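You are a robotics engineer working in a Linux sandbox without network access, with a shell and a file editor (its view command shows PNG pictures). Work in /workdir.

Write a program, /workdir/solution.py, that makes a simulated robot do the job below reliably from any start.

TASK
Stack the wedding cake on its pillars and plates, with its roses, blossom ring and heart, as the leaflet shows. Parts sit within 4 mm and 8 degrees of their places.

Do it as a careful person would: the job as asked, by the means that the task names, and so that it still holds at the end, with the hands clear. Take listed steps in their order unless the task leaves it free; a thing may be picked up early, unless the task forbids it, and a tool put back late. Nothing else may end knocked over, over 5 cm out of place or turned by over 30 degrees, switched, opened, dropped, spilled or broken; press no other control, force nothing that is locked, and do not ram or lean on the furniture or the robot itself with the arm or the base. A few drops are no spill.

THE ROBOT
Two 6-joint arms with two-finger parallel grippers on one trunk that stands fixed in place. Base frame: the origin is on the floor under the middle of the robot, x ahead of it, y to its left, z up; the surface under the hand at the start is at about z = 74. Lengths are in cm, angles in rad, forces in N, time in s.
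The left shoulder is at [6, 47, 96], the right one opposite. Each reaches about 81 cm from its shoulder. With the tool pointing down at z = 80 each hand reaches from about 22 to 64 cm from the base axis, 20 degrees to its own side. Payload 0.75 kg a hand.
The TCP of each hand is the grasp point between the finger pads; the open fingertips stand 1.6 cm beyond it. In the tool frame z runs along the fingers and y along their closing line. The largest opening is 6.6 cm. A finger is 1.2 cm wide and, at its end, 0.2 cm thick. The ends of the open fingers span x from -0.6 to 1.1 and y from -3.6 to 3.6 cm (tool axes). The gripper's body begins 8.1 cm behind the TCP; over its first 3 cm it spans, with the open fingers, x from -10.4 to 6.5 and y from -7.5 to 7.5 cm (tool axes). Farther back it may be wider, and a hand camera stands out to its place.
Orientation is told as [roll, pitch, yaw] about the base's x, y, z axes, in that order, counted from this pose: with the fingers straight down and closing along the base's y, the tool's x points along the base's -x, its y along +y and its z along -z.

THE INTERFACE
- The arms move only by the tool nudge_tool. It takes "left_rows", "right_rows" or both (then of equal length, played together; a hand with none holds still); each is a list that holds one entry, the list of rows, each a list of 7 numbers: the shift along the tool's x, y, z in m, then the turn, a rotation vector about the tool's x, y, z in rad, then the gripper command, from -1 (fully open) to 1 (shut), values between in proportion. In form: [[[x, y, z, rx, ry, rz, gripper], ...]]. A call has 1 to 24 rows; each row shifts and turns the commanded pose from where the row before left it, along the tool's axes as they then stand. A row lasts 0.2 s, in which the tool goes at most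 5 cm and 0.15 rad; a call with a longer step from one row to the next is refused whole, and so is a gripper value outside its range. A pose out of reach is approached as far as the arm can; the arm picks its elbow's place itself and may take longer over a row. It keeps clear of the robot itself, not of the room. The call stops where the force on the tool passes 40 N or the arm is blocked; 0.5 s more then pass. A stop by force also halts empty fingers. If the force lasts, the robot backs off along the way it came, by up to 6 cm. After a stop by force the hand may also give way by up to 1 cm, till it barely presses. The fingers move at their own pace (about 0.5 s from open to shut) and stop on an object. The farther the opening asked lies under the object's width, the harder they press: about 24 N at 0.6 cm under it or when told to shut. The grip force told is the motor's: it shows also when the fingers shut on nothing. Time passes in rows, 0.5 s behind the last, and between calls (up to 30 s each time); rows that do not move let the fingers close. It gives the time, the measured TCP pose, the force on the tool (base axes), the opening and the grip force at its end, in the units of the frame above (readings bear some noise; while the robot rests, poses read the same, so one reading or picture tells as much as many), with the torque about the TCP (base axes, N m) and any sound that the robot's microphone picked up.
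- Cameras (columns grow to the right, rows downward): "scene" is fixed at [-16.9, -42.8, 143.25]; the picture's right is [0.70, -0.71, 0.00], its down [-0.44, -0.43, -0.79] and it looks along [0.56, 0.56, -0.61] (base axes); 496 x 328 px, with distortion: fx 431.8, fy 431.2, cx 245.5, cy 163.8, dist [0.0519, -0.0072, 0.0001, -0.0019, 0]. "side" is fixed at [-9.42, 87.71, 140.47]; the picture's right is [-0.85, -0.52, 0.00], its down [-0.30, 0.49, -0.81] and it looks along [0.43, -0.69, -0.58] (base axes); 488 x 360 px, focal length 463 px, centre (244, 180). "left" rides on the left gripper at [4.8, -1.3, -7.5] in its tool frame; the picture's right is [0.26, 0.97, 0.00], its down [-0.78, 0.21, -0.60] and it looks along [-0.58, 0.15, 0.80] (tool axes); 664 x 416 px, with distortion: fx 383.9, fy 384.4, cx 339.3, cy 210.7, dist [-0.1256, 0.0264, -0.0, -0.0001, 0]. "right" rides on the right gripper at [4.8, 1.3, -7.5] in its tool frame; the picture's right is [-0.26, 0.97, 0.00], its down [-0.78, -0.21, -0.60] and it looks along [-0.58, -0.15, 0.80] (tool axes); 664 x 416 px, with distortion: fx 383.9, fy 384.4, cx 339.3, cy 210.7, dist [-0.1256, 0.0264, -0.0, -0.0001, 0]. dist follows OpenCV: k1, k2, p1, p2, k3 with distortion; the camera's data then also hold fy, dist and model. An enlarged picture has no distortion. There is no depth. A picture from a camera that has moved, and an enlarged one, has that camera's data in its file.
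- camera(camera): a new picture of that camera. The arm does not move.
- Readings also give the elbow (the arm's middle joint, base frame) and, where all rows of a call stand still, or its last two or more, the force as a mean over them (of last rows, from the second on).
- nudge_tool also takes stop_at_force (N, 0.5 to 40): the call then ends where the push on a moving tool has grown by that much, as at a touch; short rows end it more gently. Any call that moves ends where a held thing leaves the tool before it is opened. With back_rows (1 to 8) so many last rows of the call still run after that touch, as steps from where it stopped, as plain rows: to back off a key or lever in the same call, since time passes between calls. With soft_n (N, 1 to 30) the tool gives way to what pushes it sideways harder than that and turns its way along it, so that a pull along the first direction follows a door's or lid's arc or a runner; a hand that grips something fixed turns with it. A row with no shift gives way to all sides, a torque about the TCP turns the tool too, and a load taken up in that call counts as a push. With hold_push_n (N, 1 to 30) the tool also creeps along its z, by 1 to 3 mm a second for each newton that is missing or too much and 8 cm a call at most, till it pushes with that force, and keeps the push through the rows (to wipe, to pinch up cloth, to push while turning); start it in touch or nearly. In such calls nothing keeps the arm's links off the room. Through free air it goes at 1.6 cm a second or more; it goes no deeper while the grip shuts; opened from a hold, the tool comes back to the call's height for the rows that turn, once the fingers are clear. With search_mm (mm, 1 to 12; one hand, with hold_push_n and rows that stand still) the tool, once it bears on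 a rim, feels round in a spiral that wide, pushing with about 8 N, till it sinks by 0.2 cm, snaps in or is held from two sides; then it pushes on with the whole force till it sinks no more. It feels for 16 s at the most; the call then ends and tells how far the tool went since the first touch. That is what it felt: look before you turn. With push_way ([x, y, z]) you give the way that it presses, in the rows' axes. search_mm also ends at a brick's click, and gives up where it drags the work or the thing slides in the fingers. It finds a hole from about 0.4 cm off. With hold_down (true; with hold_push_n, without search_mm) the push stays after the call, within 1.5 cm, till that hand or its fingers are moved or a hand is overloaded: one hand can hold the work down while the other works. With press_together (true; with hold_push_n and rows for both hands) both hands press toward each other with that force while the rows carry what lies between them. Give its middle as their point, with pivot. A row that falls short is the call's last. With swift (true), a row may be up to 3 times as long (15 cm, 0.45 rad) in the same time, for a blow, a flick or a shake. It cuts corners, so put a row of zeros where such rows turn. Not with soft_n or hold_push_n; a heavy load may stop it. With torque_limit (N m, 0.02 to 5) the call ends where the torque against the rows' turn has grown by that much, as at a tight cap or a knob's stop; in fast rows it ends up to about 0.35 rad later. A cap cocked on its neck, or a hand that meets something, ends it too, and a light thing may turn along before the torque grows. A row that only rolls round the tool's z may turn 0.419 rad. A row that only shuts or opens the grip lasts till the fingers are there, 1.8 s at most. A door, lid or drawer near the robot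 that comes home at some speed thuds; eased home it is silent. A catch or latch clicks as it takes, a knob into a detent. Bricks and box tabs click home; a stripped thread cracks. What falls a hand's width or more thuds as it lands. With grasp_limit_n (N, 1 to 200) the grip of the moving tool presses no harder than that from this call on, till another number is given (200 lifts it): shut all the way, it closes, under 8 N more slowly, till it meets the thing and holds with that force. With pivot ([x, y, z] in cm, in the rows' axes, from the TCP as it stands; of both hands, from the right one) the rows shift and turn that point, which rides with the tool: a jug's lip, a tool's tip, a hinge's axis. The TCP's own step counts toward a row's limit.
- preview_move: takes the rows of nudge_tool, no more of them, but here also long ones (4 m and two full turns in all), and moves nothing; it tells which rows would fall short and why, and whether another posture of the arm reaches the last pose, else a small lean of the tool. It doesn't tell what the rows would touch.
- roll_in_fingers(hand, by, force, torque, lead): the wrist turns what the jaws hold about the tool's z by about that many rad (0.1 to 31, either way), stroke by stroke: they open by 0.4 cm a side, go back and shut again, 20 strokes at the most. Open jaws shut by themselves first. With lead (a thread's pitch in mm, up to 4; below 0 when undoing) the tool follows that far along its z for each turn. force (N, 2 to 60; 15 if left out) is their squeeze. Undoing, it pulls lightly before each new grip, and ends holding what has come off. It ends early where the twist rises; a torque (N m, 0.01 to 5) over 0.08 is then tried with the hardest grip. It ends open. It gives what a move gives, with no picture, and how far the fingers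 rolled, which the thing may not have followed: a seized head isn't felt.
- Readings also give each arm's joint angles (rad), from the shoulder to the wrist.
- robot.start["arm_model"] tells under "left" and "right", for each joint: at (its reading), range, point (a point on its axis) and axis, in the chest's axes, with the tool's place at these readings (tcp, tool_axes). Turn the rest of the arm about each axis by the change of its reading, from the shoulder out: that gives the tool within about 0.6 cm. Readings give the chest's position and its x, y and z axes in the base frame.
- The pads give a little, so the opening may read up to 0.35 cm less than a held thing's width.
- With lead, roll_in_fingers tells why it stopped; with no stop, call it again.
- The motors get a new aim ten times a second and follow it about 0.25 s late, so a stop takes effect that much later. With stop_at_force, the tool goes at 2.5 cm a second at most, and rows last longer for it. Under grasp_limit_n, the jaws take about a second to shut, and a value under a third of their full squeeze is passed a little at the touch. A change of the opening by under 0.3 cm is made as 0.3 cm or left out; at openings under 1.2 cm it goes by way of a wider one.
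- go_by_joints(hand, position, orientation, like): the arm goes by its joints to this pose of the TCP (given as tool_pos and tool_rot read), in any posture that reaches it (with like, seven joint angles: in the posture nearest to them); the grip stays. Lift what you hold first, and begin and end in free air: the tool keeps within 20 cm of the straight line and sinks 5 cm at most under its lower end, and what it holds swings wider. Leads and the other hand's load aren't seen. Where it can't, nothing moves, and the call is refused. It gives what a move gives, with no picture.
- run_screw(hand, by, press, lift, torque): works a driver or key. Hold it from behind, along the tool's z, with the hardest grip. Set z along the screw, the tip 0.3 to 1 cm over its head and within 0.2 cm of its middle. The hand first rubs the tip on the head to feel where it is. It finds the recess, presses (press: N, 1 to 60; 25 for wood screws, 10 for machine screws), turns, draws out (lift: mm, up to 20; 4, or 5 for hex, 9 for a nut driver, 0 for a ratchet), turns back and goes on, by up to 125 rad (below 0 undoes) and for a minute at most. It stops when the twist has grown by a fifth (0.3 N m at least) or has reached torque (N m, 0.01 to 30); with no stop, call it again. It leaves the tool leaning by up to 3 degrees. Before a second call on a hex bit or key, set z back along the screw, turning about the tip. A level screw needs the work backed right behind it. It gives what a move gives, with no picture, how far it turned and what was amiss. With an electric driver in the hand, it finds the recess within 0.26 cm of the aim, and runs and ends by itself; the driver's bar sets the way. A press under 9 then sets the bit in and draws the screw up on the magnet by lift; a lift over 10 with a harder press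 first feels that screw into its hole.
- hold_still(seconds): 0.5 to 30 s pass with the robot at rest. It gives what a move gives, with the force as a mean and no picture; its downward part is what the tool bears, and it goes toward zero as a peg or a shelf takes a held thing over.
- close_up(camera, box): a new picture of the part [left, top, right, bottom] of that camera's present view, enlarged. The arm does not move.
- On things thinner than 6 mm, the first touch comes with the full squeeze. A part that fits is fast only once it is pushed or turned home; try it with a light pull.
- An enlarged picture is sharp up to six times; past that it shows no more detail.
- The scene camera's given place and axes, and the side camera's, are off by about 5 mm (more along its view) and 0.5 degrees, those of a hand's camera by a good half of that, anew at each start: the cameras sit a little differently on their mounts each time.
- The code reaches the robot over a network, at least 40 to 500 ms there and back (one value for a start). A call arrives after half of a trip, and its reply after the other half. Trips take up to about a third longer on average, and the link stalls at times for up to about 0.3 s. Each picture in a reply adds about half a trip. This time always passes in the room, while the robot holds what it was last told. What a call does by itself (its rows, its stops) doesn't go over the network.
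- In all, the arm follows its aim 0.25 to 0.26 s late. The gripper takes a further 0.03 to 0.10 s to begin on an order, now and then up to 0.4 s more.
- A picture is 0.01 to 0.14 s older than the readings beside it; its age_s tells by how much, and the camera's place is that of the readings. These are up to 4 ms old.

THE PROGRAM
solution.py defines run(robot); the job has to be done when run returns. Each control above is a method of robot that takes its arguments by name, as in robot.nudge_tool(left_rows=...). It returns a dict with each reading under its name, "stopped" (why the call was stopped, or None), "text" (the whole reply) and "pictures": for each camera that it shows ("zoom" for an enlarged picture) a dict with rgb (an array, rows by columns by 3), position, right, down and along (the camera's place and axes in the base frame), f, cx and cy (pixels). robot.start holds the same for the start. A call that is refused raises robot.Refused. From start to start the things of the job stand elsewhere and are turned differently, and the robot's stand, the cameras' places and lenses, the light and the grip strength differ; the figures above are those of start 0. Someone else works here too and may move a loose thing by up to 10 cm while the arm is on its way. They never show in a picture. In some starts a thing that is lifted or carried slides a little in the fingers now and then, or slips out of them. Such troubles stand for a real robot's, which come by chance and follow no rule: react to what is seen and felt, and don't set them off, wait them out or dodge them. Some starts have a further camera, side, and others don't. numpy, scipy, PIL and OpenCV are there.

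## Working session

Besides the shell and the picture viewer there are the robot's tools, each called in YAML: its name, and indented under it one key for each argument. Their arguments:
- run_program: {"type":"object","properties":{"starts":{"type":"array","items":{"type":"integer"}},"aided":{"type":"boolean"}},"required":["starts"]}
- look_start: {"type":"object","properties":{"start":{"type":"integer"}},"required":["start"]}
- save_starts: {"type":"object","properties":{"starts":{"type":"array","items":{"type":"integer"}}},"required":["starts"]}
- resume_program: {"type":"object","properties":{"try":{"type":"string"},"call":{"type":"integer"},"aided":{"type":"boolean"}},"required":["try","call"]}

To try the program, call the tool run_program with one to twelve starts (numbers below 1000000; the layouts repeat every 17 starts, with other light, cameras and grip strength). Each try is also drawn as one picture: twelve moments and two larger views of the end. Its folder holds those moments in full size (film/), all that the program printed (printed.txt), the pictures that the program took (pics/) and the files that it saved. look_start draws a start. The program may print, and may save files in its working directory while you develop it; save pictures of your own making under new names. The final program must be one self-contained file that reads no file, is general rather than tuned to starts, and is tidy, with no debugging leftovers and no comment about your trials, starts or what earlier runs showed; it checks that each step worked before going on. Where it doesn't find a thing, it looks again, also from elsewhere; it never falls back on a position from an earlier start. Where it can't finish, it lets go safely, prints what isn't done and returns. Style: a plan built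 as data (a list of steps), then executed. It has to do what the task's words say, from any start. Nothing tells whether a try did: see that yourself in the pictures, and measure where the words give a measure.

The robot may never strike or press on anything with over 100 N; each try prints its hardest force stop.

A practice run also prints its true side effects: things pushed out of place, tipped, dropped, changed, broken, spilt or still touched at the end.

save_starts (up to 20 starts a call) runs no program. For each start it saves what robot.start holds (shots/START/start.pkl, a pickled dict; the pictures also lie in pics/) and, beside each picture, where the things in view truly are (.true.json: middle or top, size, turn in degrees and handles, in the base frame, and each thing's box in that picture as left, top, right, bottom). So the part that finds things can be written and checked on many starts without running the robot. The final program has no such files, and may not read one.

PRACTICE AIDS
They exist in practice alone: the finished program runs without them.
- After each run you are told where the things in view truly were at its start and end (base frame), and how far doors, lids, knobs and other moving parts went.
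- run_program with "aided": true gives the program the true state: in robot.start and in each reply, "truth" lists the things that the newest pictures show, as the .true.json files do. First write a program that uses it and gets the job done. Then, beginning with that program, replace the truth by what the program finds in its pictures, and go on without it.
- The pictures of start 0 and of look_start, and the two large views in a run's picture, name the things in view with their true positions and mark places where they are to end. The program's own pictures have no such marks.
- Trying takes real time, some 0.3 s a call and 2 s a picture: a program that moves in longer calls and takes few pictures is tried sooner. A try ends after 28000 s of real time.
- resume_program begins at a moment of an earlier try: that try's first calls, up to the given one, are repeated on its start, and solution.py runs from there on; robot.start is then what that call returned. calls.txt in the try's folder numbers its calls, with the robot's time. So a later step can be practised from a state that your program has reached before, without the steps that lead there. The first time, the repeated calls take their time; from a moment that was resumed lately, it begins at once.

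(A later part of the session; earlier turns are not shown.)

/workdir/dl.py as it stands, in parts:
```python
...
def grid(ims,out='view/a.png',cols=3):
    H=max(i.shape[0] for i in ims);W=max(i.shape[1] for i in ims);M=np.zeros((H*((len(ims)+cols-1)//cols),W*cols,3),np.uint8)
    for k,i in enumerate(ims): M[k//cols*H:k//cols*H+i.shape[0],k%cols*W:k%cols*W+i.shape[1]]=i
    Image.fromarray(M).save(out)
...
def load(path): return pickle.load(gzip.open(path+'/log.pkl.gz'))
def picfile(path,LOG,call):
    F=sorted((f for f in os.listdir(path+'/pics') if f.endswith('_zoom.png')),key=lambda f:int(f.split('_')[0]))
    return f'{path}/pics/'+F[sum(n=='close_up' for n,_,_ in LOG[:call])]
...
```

run_program:
  starts: [51,52,53,54,55,56,57,58,59,60]

```text
start 51: the program ran to its end; ended at 1447 s after 717 calls; force stops 0; side effects: none; picture: runs/024_start51/film.png
truly, at the start (base frame, cm): bottom cake tier middle [37.1, 14.5, 78.1], turned -87.0 degrees; pink sugar rose middle [35.8, 31.8, 76.4], turned -88.0 degrees; pink sugar rose middle [35.6, -1.3, 76.4], turned -90.0 degrees; pink sugar rose middle [35.6, 37.0, 76.4], turned -88.0 degrees; pink sugar rose middle [35.6, -6.5, 76.4], turned -90.0 degrees; red sugar rose middle [30.2, 31.5, 76.6], turned -88.0 degrees; long pillar middle [46.0, 32.1, 77.9], turned -88.0 degrees; long pillar middle [48.4, -0.2, 77.9], turned 175.0 degrees; long pillar middle [46.3, 40.7, 77.9], turned 49.0 degrees; long pillar middle [47.2, -8.6, 77.9], turned 80.0 degrees; large separator plate middle [33.2, -17.1, 76.5], turned -90.0 degrees; middle cake tier middle [47.0, 53.5, 78.0], turned -52.0 degrees; red sugar rose middle [30.0, -1.3, 76.6], turned -90.0 degrees; short pillar middle [41.0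, 32.0, 77.1], turned -88.0 degrees; short pillar middle [40.8, -1.3, 77.1], turned -90.0 degrees; short pillar middle [40.8, 37.2, 77.1], turned -88.0 degrees
truly, at the end (base frame, cm): bottom cake tier middle [37.1, 14.5, 78.1], turned -87.0 degrees; pink sugar rose middle [44.4, 14.9, 82.1], turned -118.0 degrees; pink sugar rose middle [29.9, 14.2, 82.1], turned -60.0 degrees; pink sugar rose middle [36.8, 21.7, 82.1], turned -103.0 degrees; pink sugar rose middle [37.4, 7.4, 82.1], turned -58.0 degrees; red sugar rose middle [37.0, 14.6, 94.1], turned -72.0 degrees; long pillar middle [33.2, 18.0, 83.6], turned -88.0 degrees; long pillar middle [41.0, 11.0, 83.6], turned 157.0 degrees; long pillar middle [40.6, 18.4, 83.6], turned 48.0 degrees; large separator plate middle [37.1, 14.5, 87.7], turned -86.0 degrees; middle cake tier middle [37.0, 14.6, 90.3], turned -86.0 degrees; red sugar rose middle [37.1, 14.6, 82.9], turned -105.0 degrees; short pillar middle [39.5, 17.5, 94.0], turned -101.0 degrees; short pillar middle [39.9, 12.1, 94.0], turned -104.0 degrees; short pillar middle [34.1, 17.1, 94.0], turned -40.0 degrees; short pillar middle [34.5, 11.6, 94.0], turned 18.0 degrees
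stacked 20 926 s cpu 103 MB 281 pics 248

start 52: the program ran to its end; ended at 1935 s after 799 calls; force stops 0; side effects: none; picture: runs/024_start52/film.png
truly, at the start (base frame, cm): bottom cake tier middle [38.0, 15.0, 78.1], turned -90.0 degrees; pink sugar rose middle [34.1, 32.8, 76.4], turned -91.0 degrees; pink sugar rose middle [35.6, -1.3, 76.4], turned -90.0 degrees; pink sugar rose middle [34.1, 38.0, 76.4], turned -91.0 degrees; pink sugar rose middle [35.6, -6.5, 76.4], turned -90.0 degrees; red sugar rose middle [28.5, 32.9, 76.6], turned -91.0 degrees; long pillar middle [44.3, 32.7, 77.9], turned -91.0 degrees; long pillar middle [47.7, 0.7, 77.9], turned -125.0 degrees; long pillar middle [44.3, 37.9, 77.9], turned -91.0 degrees; long pillar middle [45.8, -6.5, 77.9], turned -90.0 degrees; large separator plate middle [33.2, -17.1, 76.5], turned -90.0 degrees; middle cake tier middle [44.7, 54.1, 78.0], turned -1.0 degrees; red sugar rose middle [30.0, -1.3, 76.6], turned -90.0 degrees; short pillar middle [39.3, 32.8, 77.1], turned -91.0 degrees; short pillar middle [53.4, 0.9, 74.9], turned -80.0 degrees; short pillar middle [39.3, 38.0, 77.1], turned -91.0 degrees
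truly, at the end (base frame, cm): bottom cake tier middle [38.0, 15.0, 78.1], turned -90.0 degrees; pink sugar rose middle [45.2, 15.0, 82.1], turned -121.0 degrees; pink sugar rose middle [38.0, 22.3, 82.1], turned -46.0 degrees; pink sugar rose middle [30.8, 15.0, 82.1], turned -121.0 degrees; pink sugar rose middle [38.0, 7.8, 82.1], turned -60.0 degrees; red sugar rose middle [38.1, 14.9, 94.1], turned -121.0 degrees; long pillar middle [41.7, 18.7, 83.6], turned -108.0 degrees; long pillar middle [41.7, 11.3, 83.6], turned -104.0 degrees; long pillar middle [34.3, 18.7, 83.6], turned -135.0 degrees; long pillar middle [34.3, 11.3, 83.6], turned -45.0 degrees; large separator plate middle [38.0, 14.9, 87.7], turned -90.0 degrees; middle cake tier middle [38.1, 14.8, 90.3], turned -90.0 degrees; red sugar rose middle [38.0, 15.0, 82.9], turned -150.0 degrees; short pillar middle [40.8, 12.2, 94.0], turned -46.0 degrees; short pillar middle [35.3, 12.2, 94.0], turned 176.0 degrees; short pillar middle [40.8, 17.6, 94.0], turned -105.0 degrees
TROUBLE 745 a part (heart) is not where it should be
stacked 20 1166 s cpu 133 MB 330 pics 267

start 53: the program ran to its end; ended at 1650 s after 740 calls; force stops 0; side effects: none; picture: runs/024_start53/film.png
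truly, at the start (base frame, cm): bottom cake tier middle [36.7, 5.1, 78.1], turned -91.0 degrees; pink sugar rose middle [52.0, 21.5, 75.0], turned 179.0 degrees; pink sugar rose middle [35.6, -11.3, 76.4], turned -90.0 degrees; pink sugar rose middle [35.8, 26.8, 76.4], turned -90.0 degrees; pink sugar rose middle [35.6, -16.5, 76.4], turned -90.0 degrees; red sugar rose middle [30.2, 21.5, 76.6], turned -90.0 degrees; long pillar middle [46.0, 21.6, 77.9], turned -90.0 degrees; long pillar middle [44.5, -10.6, 77.9], turned 173.0 degrees; long pillar middle [46.0, 26.8, 77.9], turned -90.0 degrees; long pillar middle [45.3, -14.5, 77.9], turned -97.0 degrees; large separator plate middle [33.2, -27.1, 76.5], turned -90.0 degrees; middle cake tier middle [46.2, 38.1, 78.0], turned 168.0 degrees; red sugar rose middle [30.0, -11.3, 76.6], turned -90.0 degrees; short pillar middle [41.0, 21.6, 77.1], turned -90.0 degrees; short pillar middle [40.8, -11.3, 77.1], turned -90.0 degrees; short pillar middle [41.0, 25.3, 77.1], turned -117.0 degrees
truly, at the end (base frame, cm): bottom cake tier middle [36.7, 5.1, 78.1], turned -91.0 degrees; pink sugar rose middle [43.9, 5.0, 82.1], turned -168.0 degrees; pink sugar rose middle [29.5, 5.2, 82.1], turned -63.0 degrees; pink sugar rose middle [36.8, 12.3, 82.1], turned -102.0 degrees; pink sugar rose middle [36.5, -2.1, 82.1], turned -74.0 degrees; red sugar rose middle [36.8, 5.0, 94.1], turned -64.0 degrees; long pillar middle [40.3, 1.4, 83.6], turned -74.0 degrees; long pillar middle [33.0, 8.9, 83.6], turned -143.0 degrees; long pillar middle [40.5, 8.8, 83.6], turned -76.0 degrees; long pillar middle [32.9, 1.4, 83.6], turned -64.0 degrees; large separator plate middle [36.7, 5.1, 87.7], turned -91.0 degrees; middle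 cake tier middle [36.7, 5.1, 90.3], turned 180.0 degrees; red sugar rose middle [36.6, 5.1, 82.9], turned -105.0 degrees; short pillar middle [39.5, 7.7, 94.0], turned -89.0 degrees; short pillar middle [34.0, 2.4, 94.0], turned -135.0 degrees; short pillar middle [34.0, 7.8, 94.0], turned -43.0 degrees
TROUBLE 687 a part (ring) is not where it should be
stacked 20 1025 s cpu 117 MB 330 pics 255

start 54: the program ran to its end; ended at 1827 s after 769 calls; force stops 0; side effects: wd rose3 broken; picture: runs/024_start54/film.png
truly, at the start (base frame, cm): bottom cake tier middle [34.7, 10.6, 78.1], turned -89.0 degrees; pink sugar rose middle [30.6, 26.3, 76.4], turned -90.0 degrees; pink sugar rose middle [30.6, -6.3, 76.4], turned -90.0 degrees; pink sugar rose middle [30.6, 31.5, 76.4], turned -90.0 degrees; pink sugar rose middle [30.6, -11.5, 76.4], turned -90.0 degrees; red sugar rose middle [25.0, 26.3, 76.6], turned -90.0 degrees; long pillar middle [40.8, 26.3, 77.9], turned -90.0 degrees; long pillar middle [42.6, -4.1, 77.9], turned 5.0 degrees; long pillar middle [48.6, 26.8, 74.9], turned -90.0 degrees; long pillar middle [40.8, -11.5, 77.9], turned -90.0 degrees; large separator plate middle [28.2, -22.1, 76.5], turned -90.0 degrees; middle cake tier middle [45.4, 47.9, 78.0], turned -129.0 degrees; red sugar rose middle [25.0, -6.3, 76.6], turned -90.0 degrees; short pillar middle [35.8, 26.3, 77.1], turned -90.0 degrees; short pillar middle [37.7, -6.2, 77.1], turned -163.0 degrees; short pillar middle [33.9, 35.6, 77.1], turned -16.0 degrees
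truly, at the end (base frame, cm): bottom cake tier middle [34.7, 10.6, 78.1], turned -89.0 degrees; pink sugar rose middle [41.9, 10.7, 82.1], turned -104.0 degrees; pink sugar rose middle [27.5, 10.5, 82.1], turned -92.0 degrees; pink sugar rose middle [34.6, 17.8, 82.1], turned -104.0 degrees; pink sugar rose middle [34.8, 3.5, 82.1], turned -74.0 degrees; red sugar rose middle [34.7, 10.7, 94.1], turned -60.0 degrees; long pillar middle [38.3, 14.4, 83.6], turned -122.0 degrees; long pillar middle [38.4, 6.9, 83.6], turned 34.0 degrees; long pillar middle [30.9, 14.3, 83.6], turned 15.0 degrees; long pillar middle [31.1, 6.9, 83.6], turned 67.0 degrees; large separator plate middle [34.7, 10.7, 87.7], turned -179.0 degrees; middle cake tier middle [34.7, 10.7, 90.3], turned -180.0 degrees; red sugar rose middle [34.7, 10.6, 82.9], turned -105.0 degrees; short pillar middle [31.9, 13.3, 94.0], turned -45.0 degrees; short pillar middle [32.0, 7.9, 94.0], turned -133.0 degrees; short pillar middle [37.4, 13.4, 94.0], turned -16.0 degrees
stacked 20 1132 s cpu 124 MB 335 pics 264

start 55: the program ran to its end; ended at 1677 s after 740 calls; force stops 0; side effects: none; picture: runs/024_start55/film.png
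truly, at the start (base frame, cm): bottom cake tier middle [33.0, 10.0, 78.1], turned -90.0 degrees; pink sugar rose middle [29.0, 34.6, 76.4], turned -75.0 degrees; pink sugar rose middle [31.5, -4.6, 76.4], turned 9.0 degrees; pink sugar rose middle [35.0, 36.6, 76.4], turned 3.0 degrees; pink sugar rose middle [29.4, -11.6, 76.4], turned -97.0 degrees; red sugar rose middle [24.6, 26.3, 76.6], turned -89.0 degrees; long pillar middle [40.4, 26.7, 77.9], turned -89.0 degrees; long pillar middle [44.7, -2.2, 74.9], turned 164.0 degrees; long pillar middle [40.0, 34.8, 77.9], turned 63.0 degrees; long pillar middle [33.7, -9.3, 77.9], turned -120.0 degrees; large separator plate middle [25.7, -21.8, 76.5], turned -97.0 degrees; middle cake tier middle [38.4, 48.1, 78.0], turned 92.0 degrees; red sugar rose middle [24.5, -5.8, 76.6], turned -97.0 degrees; short pillar middle [43.8, 24.5, 77.1], turned -119.0 degrees; short pillar middle [36.9, -5.2, 77.1], turned 113.0 degrees; short pillar middle [35.2, 31.8, 77.1], turned -89.0 degrees
truly, at the end (base frame, cm): bottom cake tier middle [33.0, 10.0, 78.1], turned -90.0 degrees; pink sugar rose middle [40.2, 10.0, 82.1], turned -75.0 degrees; pink sugar rose middle [33.0, 2.8, 82.1], turned 9.0 degrees; pink sugar rose middle [33.0, 17.2, 82.1], turned -27.0 degrees; pink sugar rose middle [25.8, 10.0, 82.1], turned -83.0 degrees; red sugar rose middle [33.1, 9.9, 94.1], turned -60.0 degrees; long pillar middle [36.7, 13.7, 83.6], turned -88.0 degrees; long pillar middle [29.3, 6.2, 83.6], turned 74.0 degrees; long pillar middle [29.3, 13.7, 83.6], turned 47.0 degrees; long pillar middle [36.7, 6.3, 83.6], turned -60.0 degrees; large separator plate middle [33.1, 10.0, 87.7], turned -180.0 degrees; middle cake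 tier middle [33.1, 9.9, 90.3], turned 0.0 degrees; red sugar rose middle [33.0, 10.0, 82.9], turned -112.0 degrees; short pillar middle [35.7, 12.6, 94.0], turned -134.0 degrees; short pillar middle [35.8, 7.2, 94.0], turned 98.0 degrees; short pillar middle [30.3, 12.6, 94.0], turned -58.0 degrees
TROUBLE 564 a part (small) is not where it should be
stacked 20 1024 s cpu 119 MB 331 pics 250

start 56: the program ran to its end; ended at 1773 s after 709 calls; force stops 0; side effects: none; picture: runs/024_start56/film.png
truly, at the start (base frame, cm): bottom cake tier middle [33.0, 10.0, 78.1], turned -90.0 degrees; pink sugar rose middle [30.8, 28.8, 76.4], turned -95.0 degrees; pink sugar rose middle [30.6, -6.3, 76.4], turned -90.0 degrees; pink sugar rose middle [33.2, 33.7, 75.8], turned -172.0 degrees; pink sugar rose middle [30.6, -11.5, 76.4], turned -90.0 degrees; red sugar rose middle [25.2, 29.3, 76.6], turned -95.0 degrees; long pillar middle [41.0, 28.0, 77.9], turned -95.0 degrees; long pillar middle [39.1, -4.3, 77.9], turned -169.0 degrees; long pillar middle [41.4, 33.2, 77.9], turned -95.0 degrees; long pillar middle [39.6, -12.6, 77.9], turned 16.0 degrees; large separator plate middle [28.2, -22.1, 76.5], turned -90.0 degrees; middle cake tier middle [41.0, 45.5, 78.0], turned 174.0 degrees; red sugar rose middle [25.0, -6.3, 76.6], turned -90.0 degrees; short pillar middle [34.6, 26.8, 77.1], turned 98.0 degrees; short pillar middle [49.0, -4.7, 74.9], turned 139.0 degrees; short pillar middle [36.4, 33.6, 77.1], turned -95.0 degrees
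truly, at the end (base frame, cm): bottom cake tier middle [33.0, 10.0, 78.1], turned -90.0 degrees; pink sugar rose middle [40.2, 10.0, 82.1], turned -102.0 degrees; pink sugar rose middle [25.8, 10.0, 82.1], turned -58.0 degrees; pink sugar rose middle [33.0, 17.2, 82.1], turned 102.0 degrees; pink sugar rose middle [33.0, 2.8, 82.1], turned -74.0 degrees; red sugar rose middle [32.9, 10.1, 94.1], turned -80.0 degrees; long pillar middle [36.7, 13.7, 83.6], turned -109.0 degrees; long pillar middle [29.3, 6.3, 83.6], turned -138.0 degrees; long pillar middle [29.3, 13.7, 83.6], turned -96.0 degrees; long pillar middle [36.7, 6.3, 83.6], turned 76.0 degrees; large separator plate middle [33.0, 10.0, 87.7], turned 180.0 degrees; middle cake tier middle [33.0, 10.0, 90.3], turned 90.0 degrees; red sugar rose middle [33.0, 10.0, 82.9], turned -106.0 degrees; short pillar middle [30.3, 12.7, 94.0], turned -171.0 degrees; short pillar middle [35.7, 7.3, 94.0], turned -42.0 degrees; short pillar middle [35.7, 12.7, 94.0], turned -95.0 degrees
stacked 20 1085 s cpu 120 MB 345 pics 244

start 57: the program ran to its end; ended at 1662 s after 763 calls; force stops 0; side effects: wd red1 broken; picture: runs/024_start57/film.png
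truly, at the start (base frame, cm): bottom cake tier middle [31.3, 10.5, 78.1], turned -90.0 degrees; pink sugar rose middle [30.6, 26.3, 76.4], turned -90.0 degrees; pink sugar rose middle [30.6, -6.3, 76.4], turned -90.0 degrees; pink sugar rose middle [28.9, 33.1, 76.4], turned 176.0 degrees; pink sugar rose middle [30.6, -11.5, 76.4], turned -90.0 degrees; red sugar rose middle [25.0, 26.3, 76.6], turned -90.0 degrees; long pillar middle [40.8, 26.3, 77.9], turned -90.0 degrees; long pillar middle [40.8, -6.3, 77.9], turned -90.0 degrees; long pillar middle [45.3, 26.8, 77.9], turned 35.0 degrees; long pillar middle [40.8, -11.5, 77.9], turned -90.0 degrees; large separator plate middle [28.2, -22.1, 76.5], turned -90.0 degrees; middle cake tier middle [44.5, 44.6, 78.0], turned -44.0 degrees; red sugar rose middle [25.0, -6.3, 76.6], turned -90.0 degrees; short pillar middle [37.4, 33.1, 77.1], turned 123.0 degrees; short pillar middle [35.8, -6.3, 77.1], turned -90.0 degrees; short pillar middle [33.6, 32.7, 77.1], turned 139.0 degrees
truly, at the end (base frame, cm): bottom cake tier middle [31.3, 10.5, 78.1], turned -90.0 degrees; pink sugar rose middle [38.4, 10.5, 82.1], turned -103.0 degrees; pink sugar rose middle [24.1, 10.5, 82.1], turned -46.0 degrees; pink sugar rose middle [31.2, 17.7, 82.1], turned 146.0 degrees; pink sugar rose middle [31.3, 3.4, 82.1], turned -60.0 degrees; red sugar rose middle [31.3, 10.4, 94.1], turned -74.0 degrees; long pillar middle [35.0, 14.2, 83.6], turned -104.0 degrees; long pillar middle [35.0, 6.8, 83.6], turned -61.0 degrees; long pillar middle [27.6, 14.2, 83.6], turned 4.0 degrees; long pillar middle [27.6, 6.8, 83.6], turned -61.0 degrees; large separator plate middle [31.3, 10.4, 87.7], turned -180.0 degrees; middle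 cake tier middle [31.2, 10.4, 90.3], turned -90.0 degrees; red sugar rose middle [31.3, 10.6, 82.9], turned -105.0 degrees; short pillar middle [34.0, 13.1, 94.0], turned 108.0 degrees; short pillar middle [34.0, 7.7, 94.0], turned -2.0 degrees; short pillar middle [28.5, 13.1, 94.0], turned 109.0 degrees
TROUBLE 665 a part (ring) is not where it should be
stacked 20 1026 s cpu 121 MB 279 pics 253

start 58: the program ran to its end; ended at 1710 s after 772 calls; force stops 0; side effects: none; picture: runs/024_start58/film.png
truly, at the start (base frame, cm): bottom cake tier middle [34.3, 5.0, 78.1], turned -90.0 degrees; pink sugar rose middle [36.1, 31.0, 76.4], turned 172.0 degrees; pink sugar rose middle [40.7, -9.2, 76.4], turned 6.0 degrees; pink sugar rose middle [30.6, 26.5, 76.4], turned -90.0 degrees; pink sugar rose middle [30.6, -16.5, 76.4], turned -90.0 degrees; red sugar rose middle [26.2, 20.0, 76.6], turned -106.0 degrees; long pillar middle [43.4, 21.4, 77.9], turned 127.0 degrees; long pillar middle [45.2, -9.5, 77.9], turned 163.0 degrees; long pillar middle [40.7, 29.5, 77.9], turned 179.0 degrees; long pillar middle [40.8, -16.5, 77.9], turned -90.0 degrees; large separator plate middle [28.2, -27.1, 76.5], turned -90.0 degrees; middle cake tier middle [41.6, 45.3, 78.0], turned -62.0 degrees; red sugar rose middle [25.0, -11.3, 76.6], turned -90.0 degrees; short pillar middle [35.8, 21.3, 77.1], turned -90.0 degrees; short pillar middle [35.8, -11.3, 77.1], turned -90.0 degrees; short pillar middle [34.4, 25.2, 77.1], turned -106.0 degrees
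truly, at the end (base frame, cm): bottom cake tier middle [34.3, 5.0, 78.1], turned -90.0 degrees; pink sugar rose middle [34.3, -2.2, 82.1], turned 157.0 degrees; pink sugar rose middle [27.1, 5.0, 82.1], turned 21.0 degrees; pink sugar rose middle [34.2, 12.3, 82.1], turned -103.0 degrees; pink sugar rose middle [41.5, 5.1, 82.1], turned -57.0 degrees; red sugar rose middle [34.3, 5.1, 94.1], turned -92.0 degrees; long pillar middle [38.0, 8.8, 83.6], turned 113.0 degrees; long pillar middle [38.0, 1.4, 83.6], turned 169.0 degrees; long pillar middle [30.6, 1.4, 83.6], turned 165.0 degrees; long pillar middle [30.6, 8.8, 83.6], turned 0.0 degrees; large separator plate middle [34.3, 5.1, 87.7], turned 0.0 degrees; middle cake tier middle [34.3, 5.2, 90.3], turned -91.0 degrees; red sugar rose middle [34.3, 5.0, 82.9], turned -106.0 degrees; short pillar middle [31.6, 7.9, 94.0], turned 5.0 degrees; short pillar middle [37.0, 7.9, 94.0], turned -54.0 degrees; short pillar middle [31.6, 2.5, 94.0], turned -106.0 degrees
stacked 20 1043 s cpu 116 MB 345 pics 251

start 59: the program ran to its end; ended at 1937 s after 817 calls; force stops 1, the hardest at 40 N; side effects: none; picture: runs/024_start59/film.png
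truly, at the start (base frame, cm): bottom cake tier middle [43.0, 0.0, 78.1], turned -90.0 degrees; pink sugar rose middle [38.8, 18.3, 76.4], turned -88.0 degrees; pink sugar rose middle [40.3, -16.2, 76.4], turned -87.0 degrees; pink sugar rose middle [38.7, 23.5, 76.4], turned -88.0 degrees; pink sugar rose middle [40.6, -21.4, 76.4], turned -87.0 degrees; red sugar rose middle [33.3, 18.1, 76.6], turned -88.0 degrees; long pillar middle [49.0, 18.6, 77.9], turned -88.0 degrees; long pillar middle [50.2, -14.0, 77.9], turned 12.0 degrees; long pillar middle [48.8, 23.8, 77.9], turned -88.0 degrees; long pillar middle [50.8, -20.9, 77.9], turned -87.0 degrees; large separator plate middle [38.8, -32.1, 76.5], turned -87.0 degrees; middle cake tier middle [52.3, 39.9, 78.0], turned -84.0 degrees; red sugar rose middle [34.7, -16.5, 76.6], turned -87.0 degrees; short pillar middle [45.4, 19.4, 77.1], turned -109.0 degrees; short pillar middle [44.1, -14.9, 77.1], turned 64.0 degrees; short pillar middle [57.1, 11.4, 76.3], turned 168.0 degrees
truly, at the end (base frame, cm): bottom cake tier middle [43.0, 0.0, 78.1], turned -90.0 degrees; pink sugar rose middle [43.1, 7.2, 82.1], turned -104.0 degrees; pink sugar rose middle [43.0, -7.2, 82.1], turned -72.0 degrees; pink sugar rose middle [35.8, 0.0, 82.1], turned -118.0 degrees; pink sugar rose middle [50.2, 0.0, 82.1], turned 20.0 degrees; red sugar rose middle [43.0, 0.0, 82.9], turned -103.0 degrees; long pillar middle [46.7, 3.7, 83.6], turned -65.0 degrees; long pillar middle [46.7, -3.7, 83.6], turned 27.0 degrees; long pillar middle [39.3, -3.7, 83.6], turned -72.0 degrees; long pillar middle [39.3, 3.7, 83.6], turned -72.0 degrees; large separator plate middle [43.1, 0.0, 87.7], turned -90.0 degrees; middle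 cake tier middle [43.1, -0.1, 90.3], turned -90.0 degrees; red sugar rose middle [43.1, -0.1, 94.1], turned -28.0 degrees; short pillar middle [40.4, -2.8, 94.0], turned -141.0 degrees; short pillar middle [45.8, 2.6, 94.0], turned 13.0 degrees; short pillar middle [40.4, 2.6, 94.0], turned -147.0 degrees
TROUBLE 429 the left arm did not get there (stopped in row 8 (left hand)
TROUBLE 438 a part (middle) is not where it should be
stacked 20 1142 s cpu 122 MB 311 pics 262

start 60: the program ran to its end; ended at 1585 s after 735 calls; force stops 0; side effects: none; picture: runs/024_start60/film.png
truly, at the start (base frame, cm): bottom cake tier middle [38.0, 15.0, 78.1], turned -90.0 degrees; pink sugar rose middle [35.6, 31.3, 76.4], turned -90.0 degrees; pink sugar rose middle [35.4, -1.3, 76.4], turned -89.0 degrees; pink sugar rose middle [35.6, 36.5, 76.4], turned -90.0 degrees; pink sugar rose middle [35.5, -6.5, 76.4], turned -89.0 degrees; red sugar rose middle [30.0, 31.3, 76.6], turned -90.0 degrees; long pillar middle [51.5, 31.0, 77.1], turned 55.0 degrees; long pillar middle [49.7, -0.3, 77.9], turned -173.0 degrees; long pillar middle [45.8, 36.5, 77.9], turned -90.0 degrees; long pillar middle [45.7, -6.4, 77.9], turned -89.0 degrees; large separator plate middle [33.2, -17.2, 76.5], turned -89.0 degrees; middle cake tier middle [47.8, 53.1, 78.0], turned 118.0 degrees; red sugar rose middle [29.8, -1.4, 76.6], turned -89.0 degrees; short pillar middle [41.8, 26.6, 75.6], turned 179.0 degrees; short pillar middle [40.6, -1.3, 77.1], turned -89.0 degrees; short pillar middle [40.8, 36.5, 77.1], turned -90.0 degrees
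truly, at the end (base frame, cm): bottom cake tier middle [38.0, 15.0, 78.1], turned -90.0 degrees; pink sugar rose middle [45.2, 15.0, 82.1], turned -103.0 degrees; pink sugar rose middle [38.0, 22.2, 82.1], turned -44.0 degrees; pink sugar rose middle [30.8, 15.0, 82.1], turned -137.0 degrees; pink sugar rose middle [38.0, 7.9, 82.1], turned -104.0 degrees; red sugar rose middle [38.1, 14.9, 94.1], turned -106.0 degrees; long pillar middle [34.3, 18.7, 83.6], turned 26.0 degrees; long pillar middle [41.7, 11.3, 83.6], turned 155.0 degrees; long pillar middle [41.7, 18.7, 83.6], turned -123.0 degrees; long pillar middle [34.3, 11.3, 83.6], turned -46.0 degrees; large separator plate middle [38.1, 15.0, 87.7], turned -90.0 degrees; middle cake tier middle [38.1, 14.9, 90.3], turned 90.0 degrees; red sugar rose middle [38.0, 15.0, 82.9], turned -88.0 degrees; short pillar middle [35.4, 17.6, 94.0], turned 106.0 degrees; short pillar middle [35.5, 12.3, 94.0], turned -89.0 degrees; short pillar middle [40.9, 17.6, 94.0], turned -102.0 degrees
stacked 20 1008 s cpu 117 MB 397 pics 243
```

```bash
cd /workdir; grep -l "broken" runs/*/printed.txt runs/*/calls.txt 2>/dev/null; grep -c . runs/024_start54/calls.txt; cat runs/024_start54/printed.txt | head; for s in 54 57; do echo == $s; grep -v "fit#\|glide\|settle" runs/024_start$s/notes.txt | cut -c1-150 | awk '/PICK/{p=($3=="pink"||$3=="red")} p||/STOP/'; done
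```

```text
769
stacked 20 1132 s cpu 124 MB 335 pics 264
== 54
89 PICK pink left [30.78 26.44 74.78] lean 0 tilt 30  spot 0 gap 1.6
98   shut 2.57
106   regain 0.66 slid [ 0.24  0.13 -2.01] [-0.17 -0.56 -0.05]
111    observe 0.69 [-0.12  0.82 16.03  0.14  0.32 -0.  ]
114    observe 0.56 [ 0.17  0.12 -0.12  0.01 -0.08  0.  ]
118   CHECK True 0.43 [ 0.62  0.7  -0.24 -0.46 -1.19  0.  ]
118 PICK pink left [30.78 31.68 74.85] lean 1 tilt 30  spot 1 gap 1.6
124   shut 2.62
131   regain 0.71 slid [ 0.03  0.   -1.85] [ 3.63 -0.88  4.53]
135    observe 0.70 [-0.15  0.19 16.15  0.04  0.07  0.  ]
138    observe 0.53 [-0.01 -0.21 -0.15 -0.44 -0.23  0.  ]
142   CHECK True 0.51 [-0.22 -0.25 -0.21 -1.31  0.39  0.  ]
143 PICK pink right [30.63 -6.28 74.78] lean 0 tilt 30  spot 2 gap 1.6
151   shut 2.54
160   regain 0.53 slid [ 0.76 -0.2  -2.05] [-2.28  0.5   2.04]
164    observe 0.56 [ 0.1  -0.66 15.73 -0.23 -0.62  0.  ]
167    observe 0.52 [ 0.54 -0.26 -0.1  -0.18 -1.1   0.  ]
171   CHECK True 0.35 [ 0.74  0.05 -0.01 -0.45 -0.77 -0.  ]
171 PICK pink right [ 30.64 -11.49  74.77] lean 0 tilt 30  spot 3 gap 1.6
178   shut 2.48
185   regain 0.61 slid [-0.55 -0.1  -2.14] [-2.18 -0.23 -2.88]
189    observe 0.62 [-0.2   0.6  17.    0.1   0.27  0.  ]
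192   regain 0.35 slid [ 1.85 -0.78  1.4 ] [-0.91 -0.05  0.92]
192    observe 0.30 [ 0.59  0.19  1.58  2.99  0.13 -0.  ]
196   CHECK True 0.34 [ 0.45  0.21 -0.42  2.89 -0.53  0.  ]
196 PICK red right [25.04 -6.11 74.89] lean 0 tilt 30  spot 0 gap 1.6
204   shut 3.21
216   regain 0.53 slid [ 0.67  0.61 -1.48] [ 1.88  1.65 -0.76]
223    observe 0.54 [ 0.64 -0.26 16.66  0.16 -0.09  0.  ]
226   regain 0.46 slid [0.54 0.05 1.05] [ 1.1  -9.14 -0.8 ]
226    observe 0.34 [-0.21 -0.86 -0.06  0.47 -0.7  -0.  ]
230   CHECK True 0.26 [ 0.11  0.11  0.19  1.83 -0.09 -0.  ]
470 PICK red left [25.22 26.27 74.89] lean 0 tilt 30  spot 0 gap 1.6
479   shut 3.13
488   regain 0.67 slid [-2.84  0.37  1.99] [-1.85  1.3   0.14]
492    observe 0.64 [-0.2  -0.38 17.56 -0.13  0.03  0.  ]
495   regain 0.36 slid [-0.23  4.68  3.49] [ 0.99 31.22 -1.7 ]
495    observe 0.31 [ 0.59  0.47 -0.05 -1.2   0.35 -0.  ]
499   CHECK True 0.27 [ 0.05  0.73 -0.31 -2.07 -0.97 -0.  ]
== 57
73 PICK pink left [31.62 25.49 74.96] lean 0 tilt 30  spot 0 gap 1.6
81   shut 2.56
90   regain 0.63 slid [-0.33  0.31  0.23] [-2.69 -2.14  2.11]
95    observe 0.68 [-0.32 -0.4  16.81 -0.27  0.32  0.  ]
98   regain 0.45 slid [-0.07  0.22  1.24] [ 0.09 -1.71 -0.59]
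98    observe 0.45 [-0.05 -1.2   0.44 -0.45  0.64 -0.  ]
102   CHECK True 0.46 [ 0.34 -0.06 -0.36  0.58 -0.82 -0.  ]
103 PICK pink right [31.18 -6.97 74.91] lean 0 tilt 30  spot 2 gap 1.6
112   shut 2.52
124   regain 0.62 slid [-1.06 -0.37 -1.05] [-0.59 -0.69 -0.23]
129    observe 0.64 [-0.04  0.15 16.37 -0.39  0.45 -0.  ]
132   regain 0.41 slid [0.12 0.56 0.66] [-0.62 -0.98  0.39]
132    observe 0.41 [-0.27 -0.06 -0.   -0.58  0.59  0.  ]
136   CHECK True 0.34 [ 0.29  0.15 -0.01 -0.26 -0.09  0.  ]
136 PICK pink right [ 31.08 -12.32  74.83] lean 0 tilt 30  spot 3 gap 1.6
143   shut 2.5
153   regain 0.54 slid [-0.88 -0.41 -1.49] [-0.11  0.23 -1.82]
156    observe 0.54 [-0.12 -0.82 15.89 -0.27 -0.45 -0.  ]
159   regain 0.36 slid [3.06 0.07 0.1 ] [ -0.36 -19.92  -0.05]
159    observe 0.25 [-0.57 -0.26 -0.4  -1.57  0.46  0.  ]
163   CHECK True 0.33 [ 0.06 -0.17  0.06 -1.68  0.27  0.  ]
164 PICK pink left [30.02 32.44 74.88] lean 0 tilt 30  spot 1 gap 1.6
173   shut 2.61
183   regain 0.68 slid [-0.32  0.07  1.46] [-0.43 -0.82 -1.74]
188    observe 0.66 [-0.19 -0.02 16.13 -0.51  0.32 -0.  ]
191    observe 0.58 [ 0.21 -0.27 -0.06  0.81  0.17 -0.  ]
195   CHECK True 0.37 [-0.17 -0.89 -0.23  1.12 -0.16  0.  ]
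196 PICK red right [25.5  -6.92 74.92] lean 0 tilt 30  spot 0 gap 1.6
204   shut 3.09
214   regain 0.61 slid [ 1.86 -0.08 -2.25] [ 1.31 -0.2  -1.2 ]
218    observe 0.60 [ 0.39  0.19 15.87  0.11 -0.19  0.  ]
221   regain 0.35 slid [-2.95  2.61  5.74] [ 0.39 -9.13 -0.4 ]
221    observe 0.33 [-0.04 -2.37  3.77  5.15 -3.89 -0.  ]
224    observe 0.34 [ 0.53 -1.1   0.44  1.61 -3.89 -0.  ]
228   CHECK True 0.33 [-0.02  0.64  0.04 -1.54  1.6  -0.  ]
433 PICK red left [25.96 25.61 74.83] lean 0 tilt 30  spot 0 gap 1.6
442   shut 3.13
451   regain 0.63 slid [-1.48 -0.06  1.18] [ 2.58 -0.57  4.7 ]
455    observe 0.62 [ 0.77  0.43 16.88  0.51 -0.56 -0.  ]
458   regain 0.39 slid [ 0.26 -0.04  1.16] [-1.61 -2.33  1.29]
458    observe 0.25 [ 0.74 -0.47 -0.29  0.32 -0.5  -0.  ]
462   CHECK True 0.30 [ 1.06 -0.88 -0.82 -1.6  -0.77  0.  ]
```

View /workdir/runs/024_start57/film.png

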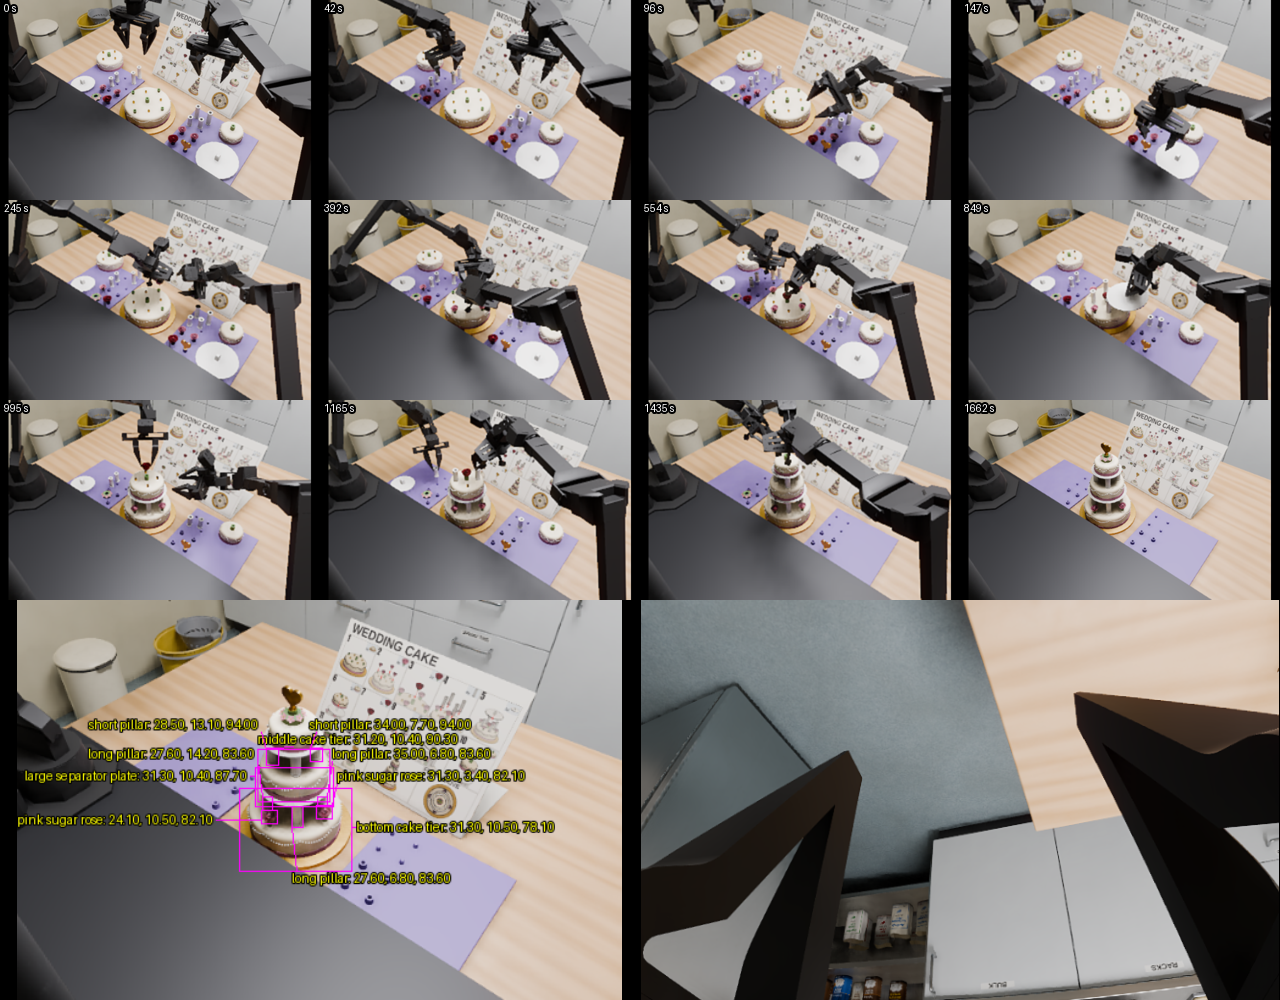

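```bash
cd /workdir; cat > t59.py <<'EOF'
from dl import *
path=sys.argv[1];L=load(path)[0]
for i in range(int(sys.argv[2]),int(sys.argv[3])):
    n,k,r=L[i]
    if n!='close_up':
        h='left' if 'left_rows' in k else 'right'
        print(i,h[0],len(k.get(h+'_rows',[[]])[0]),r[h+'_tool_pos'],r[h+'_force'],'w',r[h+'_gripper_width'],'F',r[h+'_gripper_force'],k.get('grasp_limit_n',''),{a:b for a,b in r.items() if not a.startswith(('left_','right_','chest','t','pictures')) and b})
EOF
python t59.py runs/024_start54 171 197; echo; python t59.py runs/024_start57 196 229; sed -n 175,182p runs/024_start54/calls.txt | cut -c1-250; grep -v "fit#" runs/024_start54/notes.txt | awk '$1>=171 && $1<=196' | cut -c1-150
```

```text
171 r 24 [27.84, -9.36, 81.85] [4.9, 15.8, -6.5] w 4.29 F 0.1  {"right joints allow a turn about the tool's z of": [1.222, -4.887]}
172 r 4 [27.86, -10.08, 81.87] [3.0, 8.9, -7.1] w 4.29 F 0.1  {"right joints allow a turn about the tool's z of": [1.047, -4.887]}
174 r 5 [28.5, -10.37, 80.86] [-0.2, 2.8, 5.1] w 4.29 F 0.2  {"right joints allow a turn about the tool's z of": [1.047, -4.887]}
175 r 8 [28.87, -10.41, 80.15] [-2.9, -7.7, 4.7] w 4.29 F 0.0  {"right joints allow a turn about the tool's z of": [1.047, -2.618]}
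176 r 8 [29.83, -10.74, 78.27] [-4.6, -11.7, 5.4] w 4.29 F 0.1  {"right joints allow a turn about the tool's z of": [1.047, -2.269]}
177 r 2 [29.96, -10.63, 78.26] [-3.6, -11.3, 5.3] w 2.48 F 13.5 15 {"right joints allow a turn about the tool's z of": [1.047, -2.269]}
178 r 9 [29.95, -10.67, 81.11] [-0.4, -0.6, -9.4] w 2.46 F 12.8  {"right joints allow a turn about the tool's z of": [1.047, -4.887]}
179 r 17 [34.01, 4.21, 86.69] [1.2, 4.7, 5.8] w 2.46 F 13.8  {"right joints allow a turn about the tool's z of": [1.571, -4.363]}
180 l 17 [42.62, 4.52, 87.36] [-21.9, 14.4, 0.9] w 6.59 F 0.2  {"left joints allow a turn about the tool's z of": [0.175, -5.76]}
182 l 20 [38.74, 11.22, 87.24] [14.0, -6.5, -7.9] w 6.59 F 0.0  {"left joints allow a turn about the tool's z of": [0.698, -5.236]}
185 r 8 [34.17, 3.99, 85.55] [-2.6, -6.5, 4.0] w 2.46 F 13.0  {"right joints allow a turn about the tool's z of": [1.571, -4.363]}
186 r 8 [34.17, 4.24, 85.88] [-0.6, -3.8, 2.5] w 2.46 F 13.0  {"right joints allow a turn about the tool's z of": [1.571, -4.363]}
189 r 9 [34.21, 4.28, 84.39] [0.0, 1.2, 5.5] w 2.32 F 12.8  {"right joints allow a turn about the tool's z of": [1.571, -4.363]}
192 r 2 [34.16, 4.31, 84.28] [-0.3, -0.9, 3.5] w 4.13 F 0.1 200 {"right joints allow a turn about the tool's z of": [1.571, -4.363]}
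193 r 11 [32.38, 4.23, 87.85] [7.4, 21.7, -3.7] w 4.13 F 0.1  {"right joints allow a turn about the tool's z of": [1.571, -4.363]}
196 r 2 [32.28, 4.13, 87.85] [7.3, 22.2, -3.6] w 4.72 F 0.1 200 {"right joints allow a turn about the tool's z of": [1.571, -4.363]}

196 r 2 [37.3, 11.41, 88.15] [-22.2, -24.2, 3.8] w 4.67 F 0.1 200 {"right joints allow a turn about the tool's z of": [4.538, -1.396]}
197 r 15 [26.51, -8.0, 82.94] [11.5, 11.6, -7.5] w 4.67 F 0.0  {"right joints allow a turn about the tool's z of": [4.712, -1.396]}
199 r 6 [26.08, -7.57, 81.76] [-7.0, -10.2, 5.7] w 4.67 F 0.0  {"right joints allow a turn about the tool's z of": [4.712, -1.396]}
200 r 8 [26.0, -7.1, 80.97] [-6.2, -9.6, 4.8] w 4.67 F 0.1  {"right joints allow a turn about the tool's z of": [4.712, -1.222]}
201 r 8 [26.0, -7.05, 81.02] [-7.1, -11.4, 5.9] w 4.67 F 0.1  {"right joints allow a turn about the tool's z of": [4.712, -1.222]}
202 r 8 [25.54, -6.11, 79.13] [-7.8, -11.9, 4.4] w 4.67 F 0.1  {"right joints allow a turn about the tool's z of": [4.712, -1.222]}
203 r 2 [25.61, -6.03, 79.16] [-6.8, -9.9, 5.1] w 3.09 F 14.2 15 {"right joints allow a turn about the tool's z of": [4.712, -1.222]}
204 r 9 [25.51, -6.01, 82.0] [-1.5, -0.6, -9.2] w 3.04 F 13.2  {"right joints allow a turn about the tool's z of": [4.538, -1.396]}
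205 l 19 [39.93, 52.35, 107.01] [2.3, -0.6, -7.6] w 6.6 F 0.0  {"left joints allow a turn about the tool's z of": [2.967, -2.967]}
206 r 21 [31.39, 10.05, 87.86] [-10.8, -19.8, 0.2] w 3.04 F 13.1  {"right joints allow a turn about the tool's z of": [3.84, -2.094]}
207 l 24 [24.32, 12.55, 88.98] [-2.4, 8.9, 4.4] w 6.6 F 0.1  {"left joints allow a turn about the tool's z of": [2.618, -0.524]}
208 l 1 [24.32, 12.54, 88.99] [-2.1, 8.0, 4.6] w 6.6 F 0.2  {"left joints allow a turn about the tool's z of": [2.618, -0.524]}
210 l 24 [20.06, 27.11, 92.92] [-1.2, -2.4, 5.8] w 6.6 F 0.1  {"left joints allow a turn about the tool's z of": [2.793, -3.316]}
211 l 22 [32.47, 14.38, 86.28] [-8.3, 5.1, 5.1] w 6.6 F 0.0  {"left joints allow a turn about the tool's z of": [0.524, -5.411]}
214 r 8 [31.43, 10.35, 86.91] [-5.3, -7.9, 3.1] w 3.04 F 13.1  {"right joints allow a turn about the tool's z of": [3.84, -2.094]}
215 r 8 [31.51, 10.39, 87.16] [5.0, 7.2, 4.6] w 3.04 F 12.9  {"right joints allow a turn about the tool's z of": [3.84, -2.094]}
218 r 9 [31.6, 10.51, 86.11] [3.1, 4.2, 7.7] w 3.02 F 12.2  {"right joints allow a turn about the tool's z of": [3.84, -2.094]}
221 r 5 [31.55, 10.45, 85.68] [-0.9, -3.0, 5.0] w 2.95 F 14.2  {"right joints allow a turn about the tool's z of": [3.84, -2.094]}
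224 r 2 [31.67, 10.5, 85.61] [1.8, 3.3, 3.8] w 4.75 F 0.0 200 {"right joints allow a turn about the tool's z of": [3.84, -2.094]}
225 r 11 [31.97, 8.64, 89.25] [13.9, 23.5, -4.0] w 4.75 F 0.2  {"right joints allow a turn about the tool's z of": [3.84, -2.094]}
228 r 2 [31.88, 8.52, 89.32] [-0.2, 0.9, -6.1] w 6.55 F 0.1 200 {"right joints allow a turn about the tool's z of": [3.84, -2.094]}
175 442.8 s nudge_tool
176 445.2 s nudge_tool
177 447.3 s nudge_tool
178 449.9 s nudge_tool
179 454.1 s nudge_tool
180 458.8 s nudge_tool
181 459.1 s close_up
182 464.0 s nudge_tool
171   CHECK True 0.35 [ 0.74  0.05 -0.01 -0.45 -0.77 -0.  ]
171 PICK pink right [ 30.64 -11.49  74.77] lean 0 tilt 30  spot 3 gap 1.6
175      glide [ 0.24  0.08 -1.34 -0.23 -0.2   0.03]
176      settle 2 [-0.28  0.24  1.22]
177      glide [ 0.25  1.36  0.14  0.16 -0.09  0.14]
178   shut 2.48
179      glide [ 0.69  0.3   1.69  0.24 -0.19 -0.14]
185   regain 0.61 slid [-0.55 -0.1  -2.14] [-2.18 -0.23 -2.88]
187      settle 2 [-0.14  0.65 -0.05]
189    observe 0.62 [-0.2   0.6  17.    0.1   0.27  0.  ]
190      glide [-0.6  -0.29 -1.65 -0.19  0.16  0.05]
192   regain 0.35 slid [ 1.85 -0.78  1.4 ] [-0.91 -0.05  0.92]
192    observe 0.30 [ 0.59  0.19  1.58  2.99  0.13 -0.  ]
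194      glide [-1.32 -1.18  0.16 -0.42  0.04 -0.05]
196   CHECK True 0.34 [ 0.45  0.21 -0.42  2.89 -0.53  0.  ]
196 PICK red right [25.04 -6.11 74.89] lean 0 tilt 30  spot 0 gap 1.6
```

```bash
cd /workdir; cat > t60.py <<'EOF'
from dl import *
ims=[]
for a in sys.argv[1:]:
    path,ks=a.split(':');L=load(path)[0]
    for k in map(int,ks.split(',')):
        im=np.array(Image.open(picfile(path,L,k)).convert('RGB'));im=(255*(im/255)**0.6).astype(np.uint8)
        ims.append(cv2.putText(cv2.resize(im,(498,312),interpolation=cv2.INTER_AREA),path[-2:]+':'+str(k),(4,18),0,0.6,(255,0,0),2))
grid(ims,cols=3)
EOF
python t60.py runs/024_start54:187,190,194,188,191,195 runs/024_start57:216,219,222,217,220,223
cat > t61.py <<'EOF'
from dl import *
import glob
# opening from hover to release, for roses
for path in sorted(glob.glob('runs/02[024]_*')):
    try: L=load(path)[0]
    except: continue
    N=[l.split() for l in open(path+'/notes.txt')];out=[]
    for l in N:
        if len(l)>3 and l[1]=='PICK' and l[2] in('pink','red'):
            h=l[3];i=int(l[0]);W=[];F=[]
            while i<len(L) and L[i][1].get('grasp_limit_n')!=15: i+=1
            i+=1
            while i<len(L) and 'grasp_limit_n' not in L[i][1]:
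                if h+'_rows' in L[i][1]: W.append(L[i][2][h+'_gripper_width']);F.append(L[i][2][h+'_gripper_force'])
                i+=1
            if len(W)>3: out.append('%3d/%4.1f'%(round((W[-1]-W[2])*100),max(F)))
    print(path[5:],' '.join(out))
EOF
python t61.py
```

```text
020_start18   0/13.1   0/14.1   0/13.4   0/13.2   0/12.2  -2/12.8
020_start25   0/13.4   0/15.1   0/14.5   0/13.6   0/13.8   0/14.1
020_start27   0/14.3   0/13.2  -6/14.0   0/13.6   0/14.4   0/14.0
020_start28   0/13.0   0/13.6   0/13.7   0/13.9  -2/14.3   0/13.2
020_start29   0/15.6   0/15.6   0/14.2   0/13.7   0/14.0   0/14.0
020_start30   0/13.2   0/13.5   0/13.7   0/13.2  -1/13.6   0/13.7
020_start31   0/13.3   0/14.2   0/15.6   0/13.8   0/13.5   0/13.8
020_start32  -9/14.9   0/13.7   0/14.2   0/14.3   0/13.4   0/13.7
020_start33  -8/13.9   0/13.0   0/14.0   0/14.2   0/14.5   0/13.2
022_start34   0/14.6   0/13.4   0/13.4   0/14.0   0/13.8   0/13.7   0/13.6
022_start35   0/13.0   0/13.5   0/12.8   0/14.2   0/15.2   0/14.5
022_start36   0/13.4  -2/13.5   0/14.3  -2/13.5   0/13.5   0/14.3
022_start37   0/13.5   0/14.5   0/14.1   0/15.2   0/13.6   0/13.7   0/15.0
022_start38   0/13.3   0/14.9   0/12.9  -2/14.4  -1/14.6   0/14.7
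022_start42   0/14.8   0/13.2   0/13.9   0/13.9   0/13.8
022_start46   0/14.1   4/14.2   0/15.0   0/13.6   0/15.0   0/13.2
022_start48   0/12.7  -2/12.8   0/13.5   0/14.3   0/14.3  -1/13.6
024_start51   0/13.4   0/13.4   0/13.4   0/13.8   0/14.0   0/13.0
024_start52   0/13.1   0/14.1   0/13.1   0/14.1  -3/13.5   0/14.1
024_start53   0/13.5  -1/14.2   0/12.0   0/12.4   0/12.3   0/11.9
024_start54   0/13.6   0/13.4   0/13.6 -14/13.8   0/13.7   0/14.7
024_start55   0/13.7   0/13.7   0/13.1   0/13.5   0/13.8  -3/13.1
024_start56   0/13.8   0/14.1   0/13.0   0/13.8   0/13.0   0/13.4
024_start57   0/15.3   0/13.6   0/14.3   0/15.2  -9/14.2  -1/13.9
024_start58  -7/13.6  -3/13.5  -2/13.2  -3/13.7  -3/13.2   0/13.2
024_start59   0/14.7   0/15.0   0/14.5  -1/14.8   0/14.0   0/13.4
024_start60  -6/14.0   0/13.7   0/14.7   0/14.1   0/13.9   0/14.7
```

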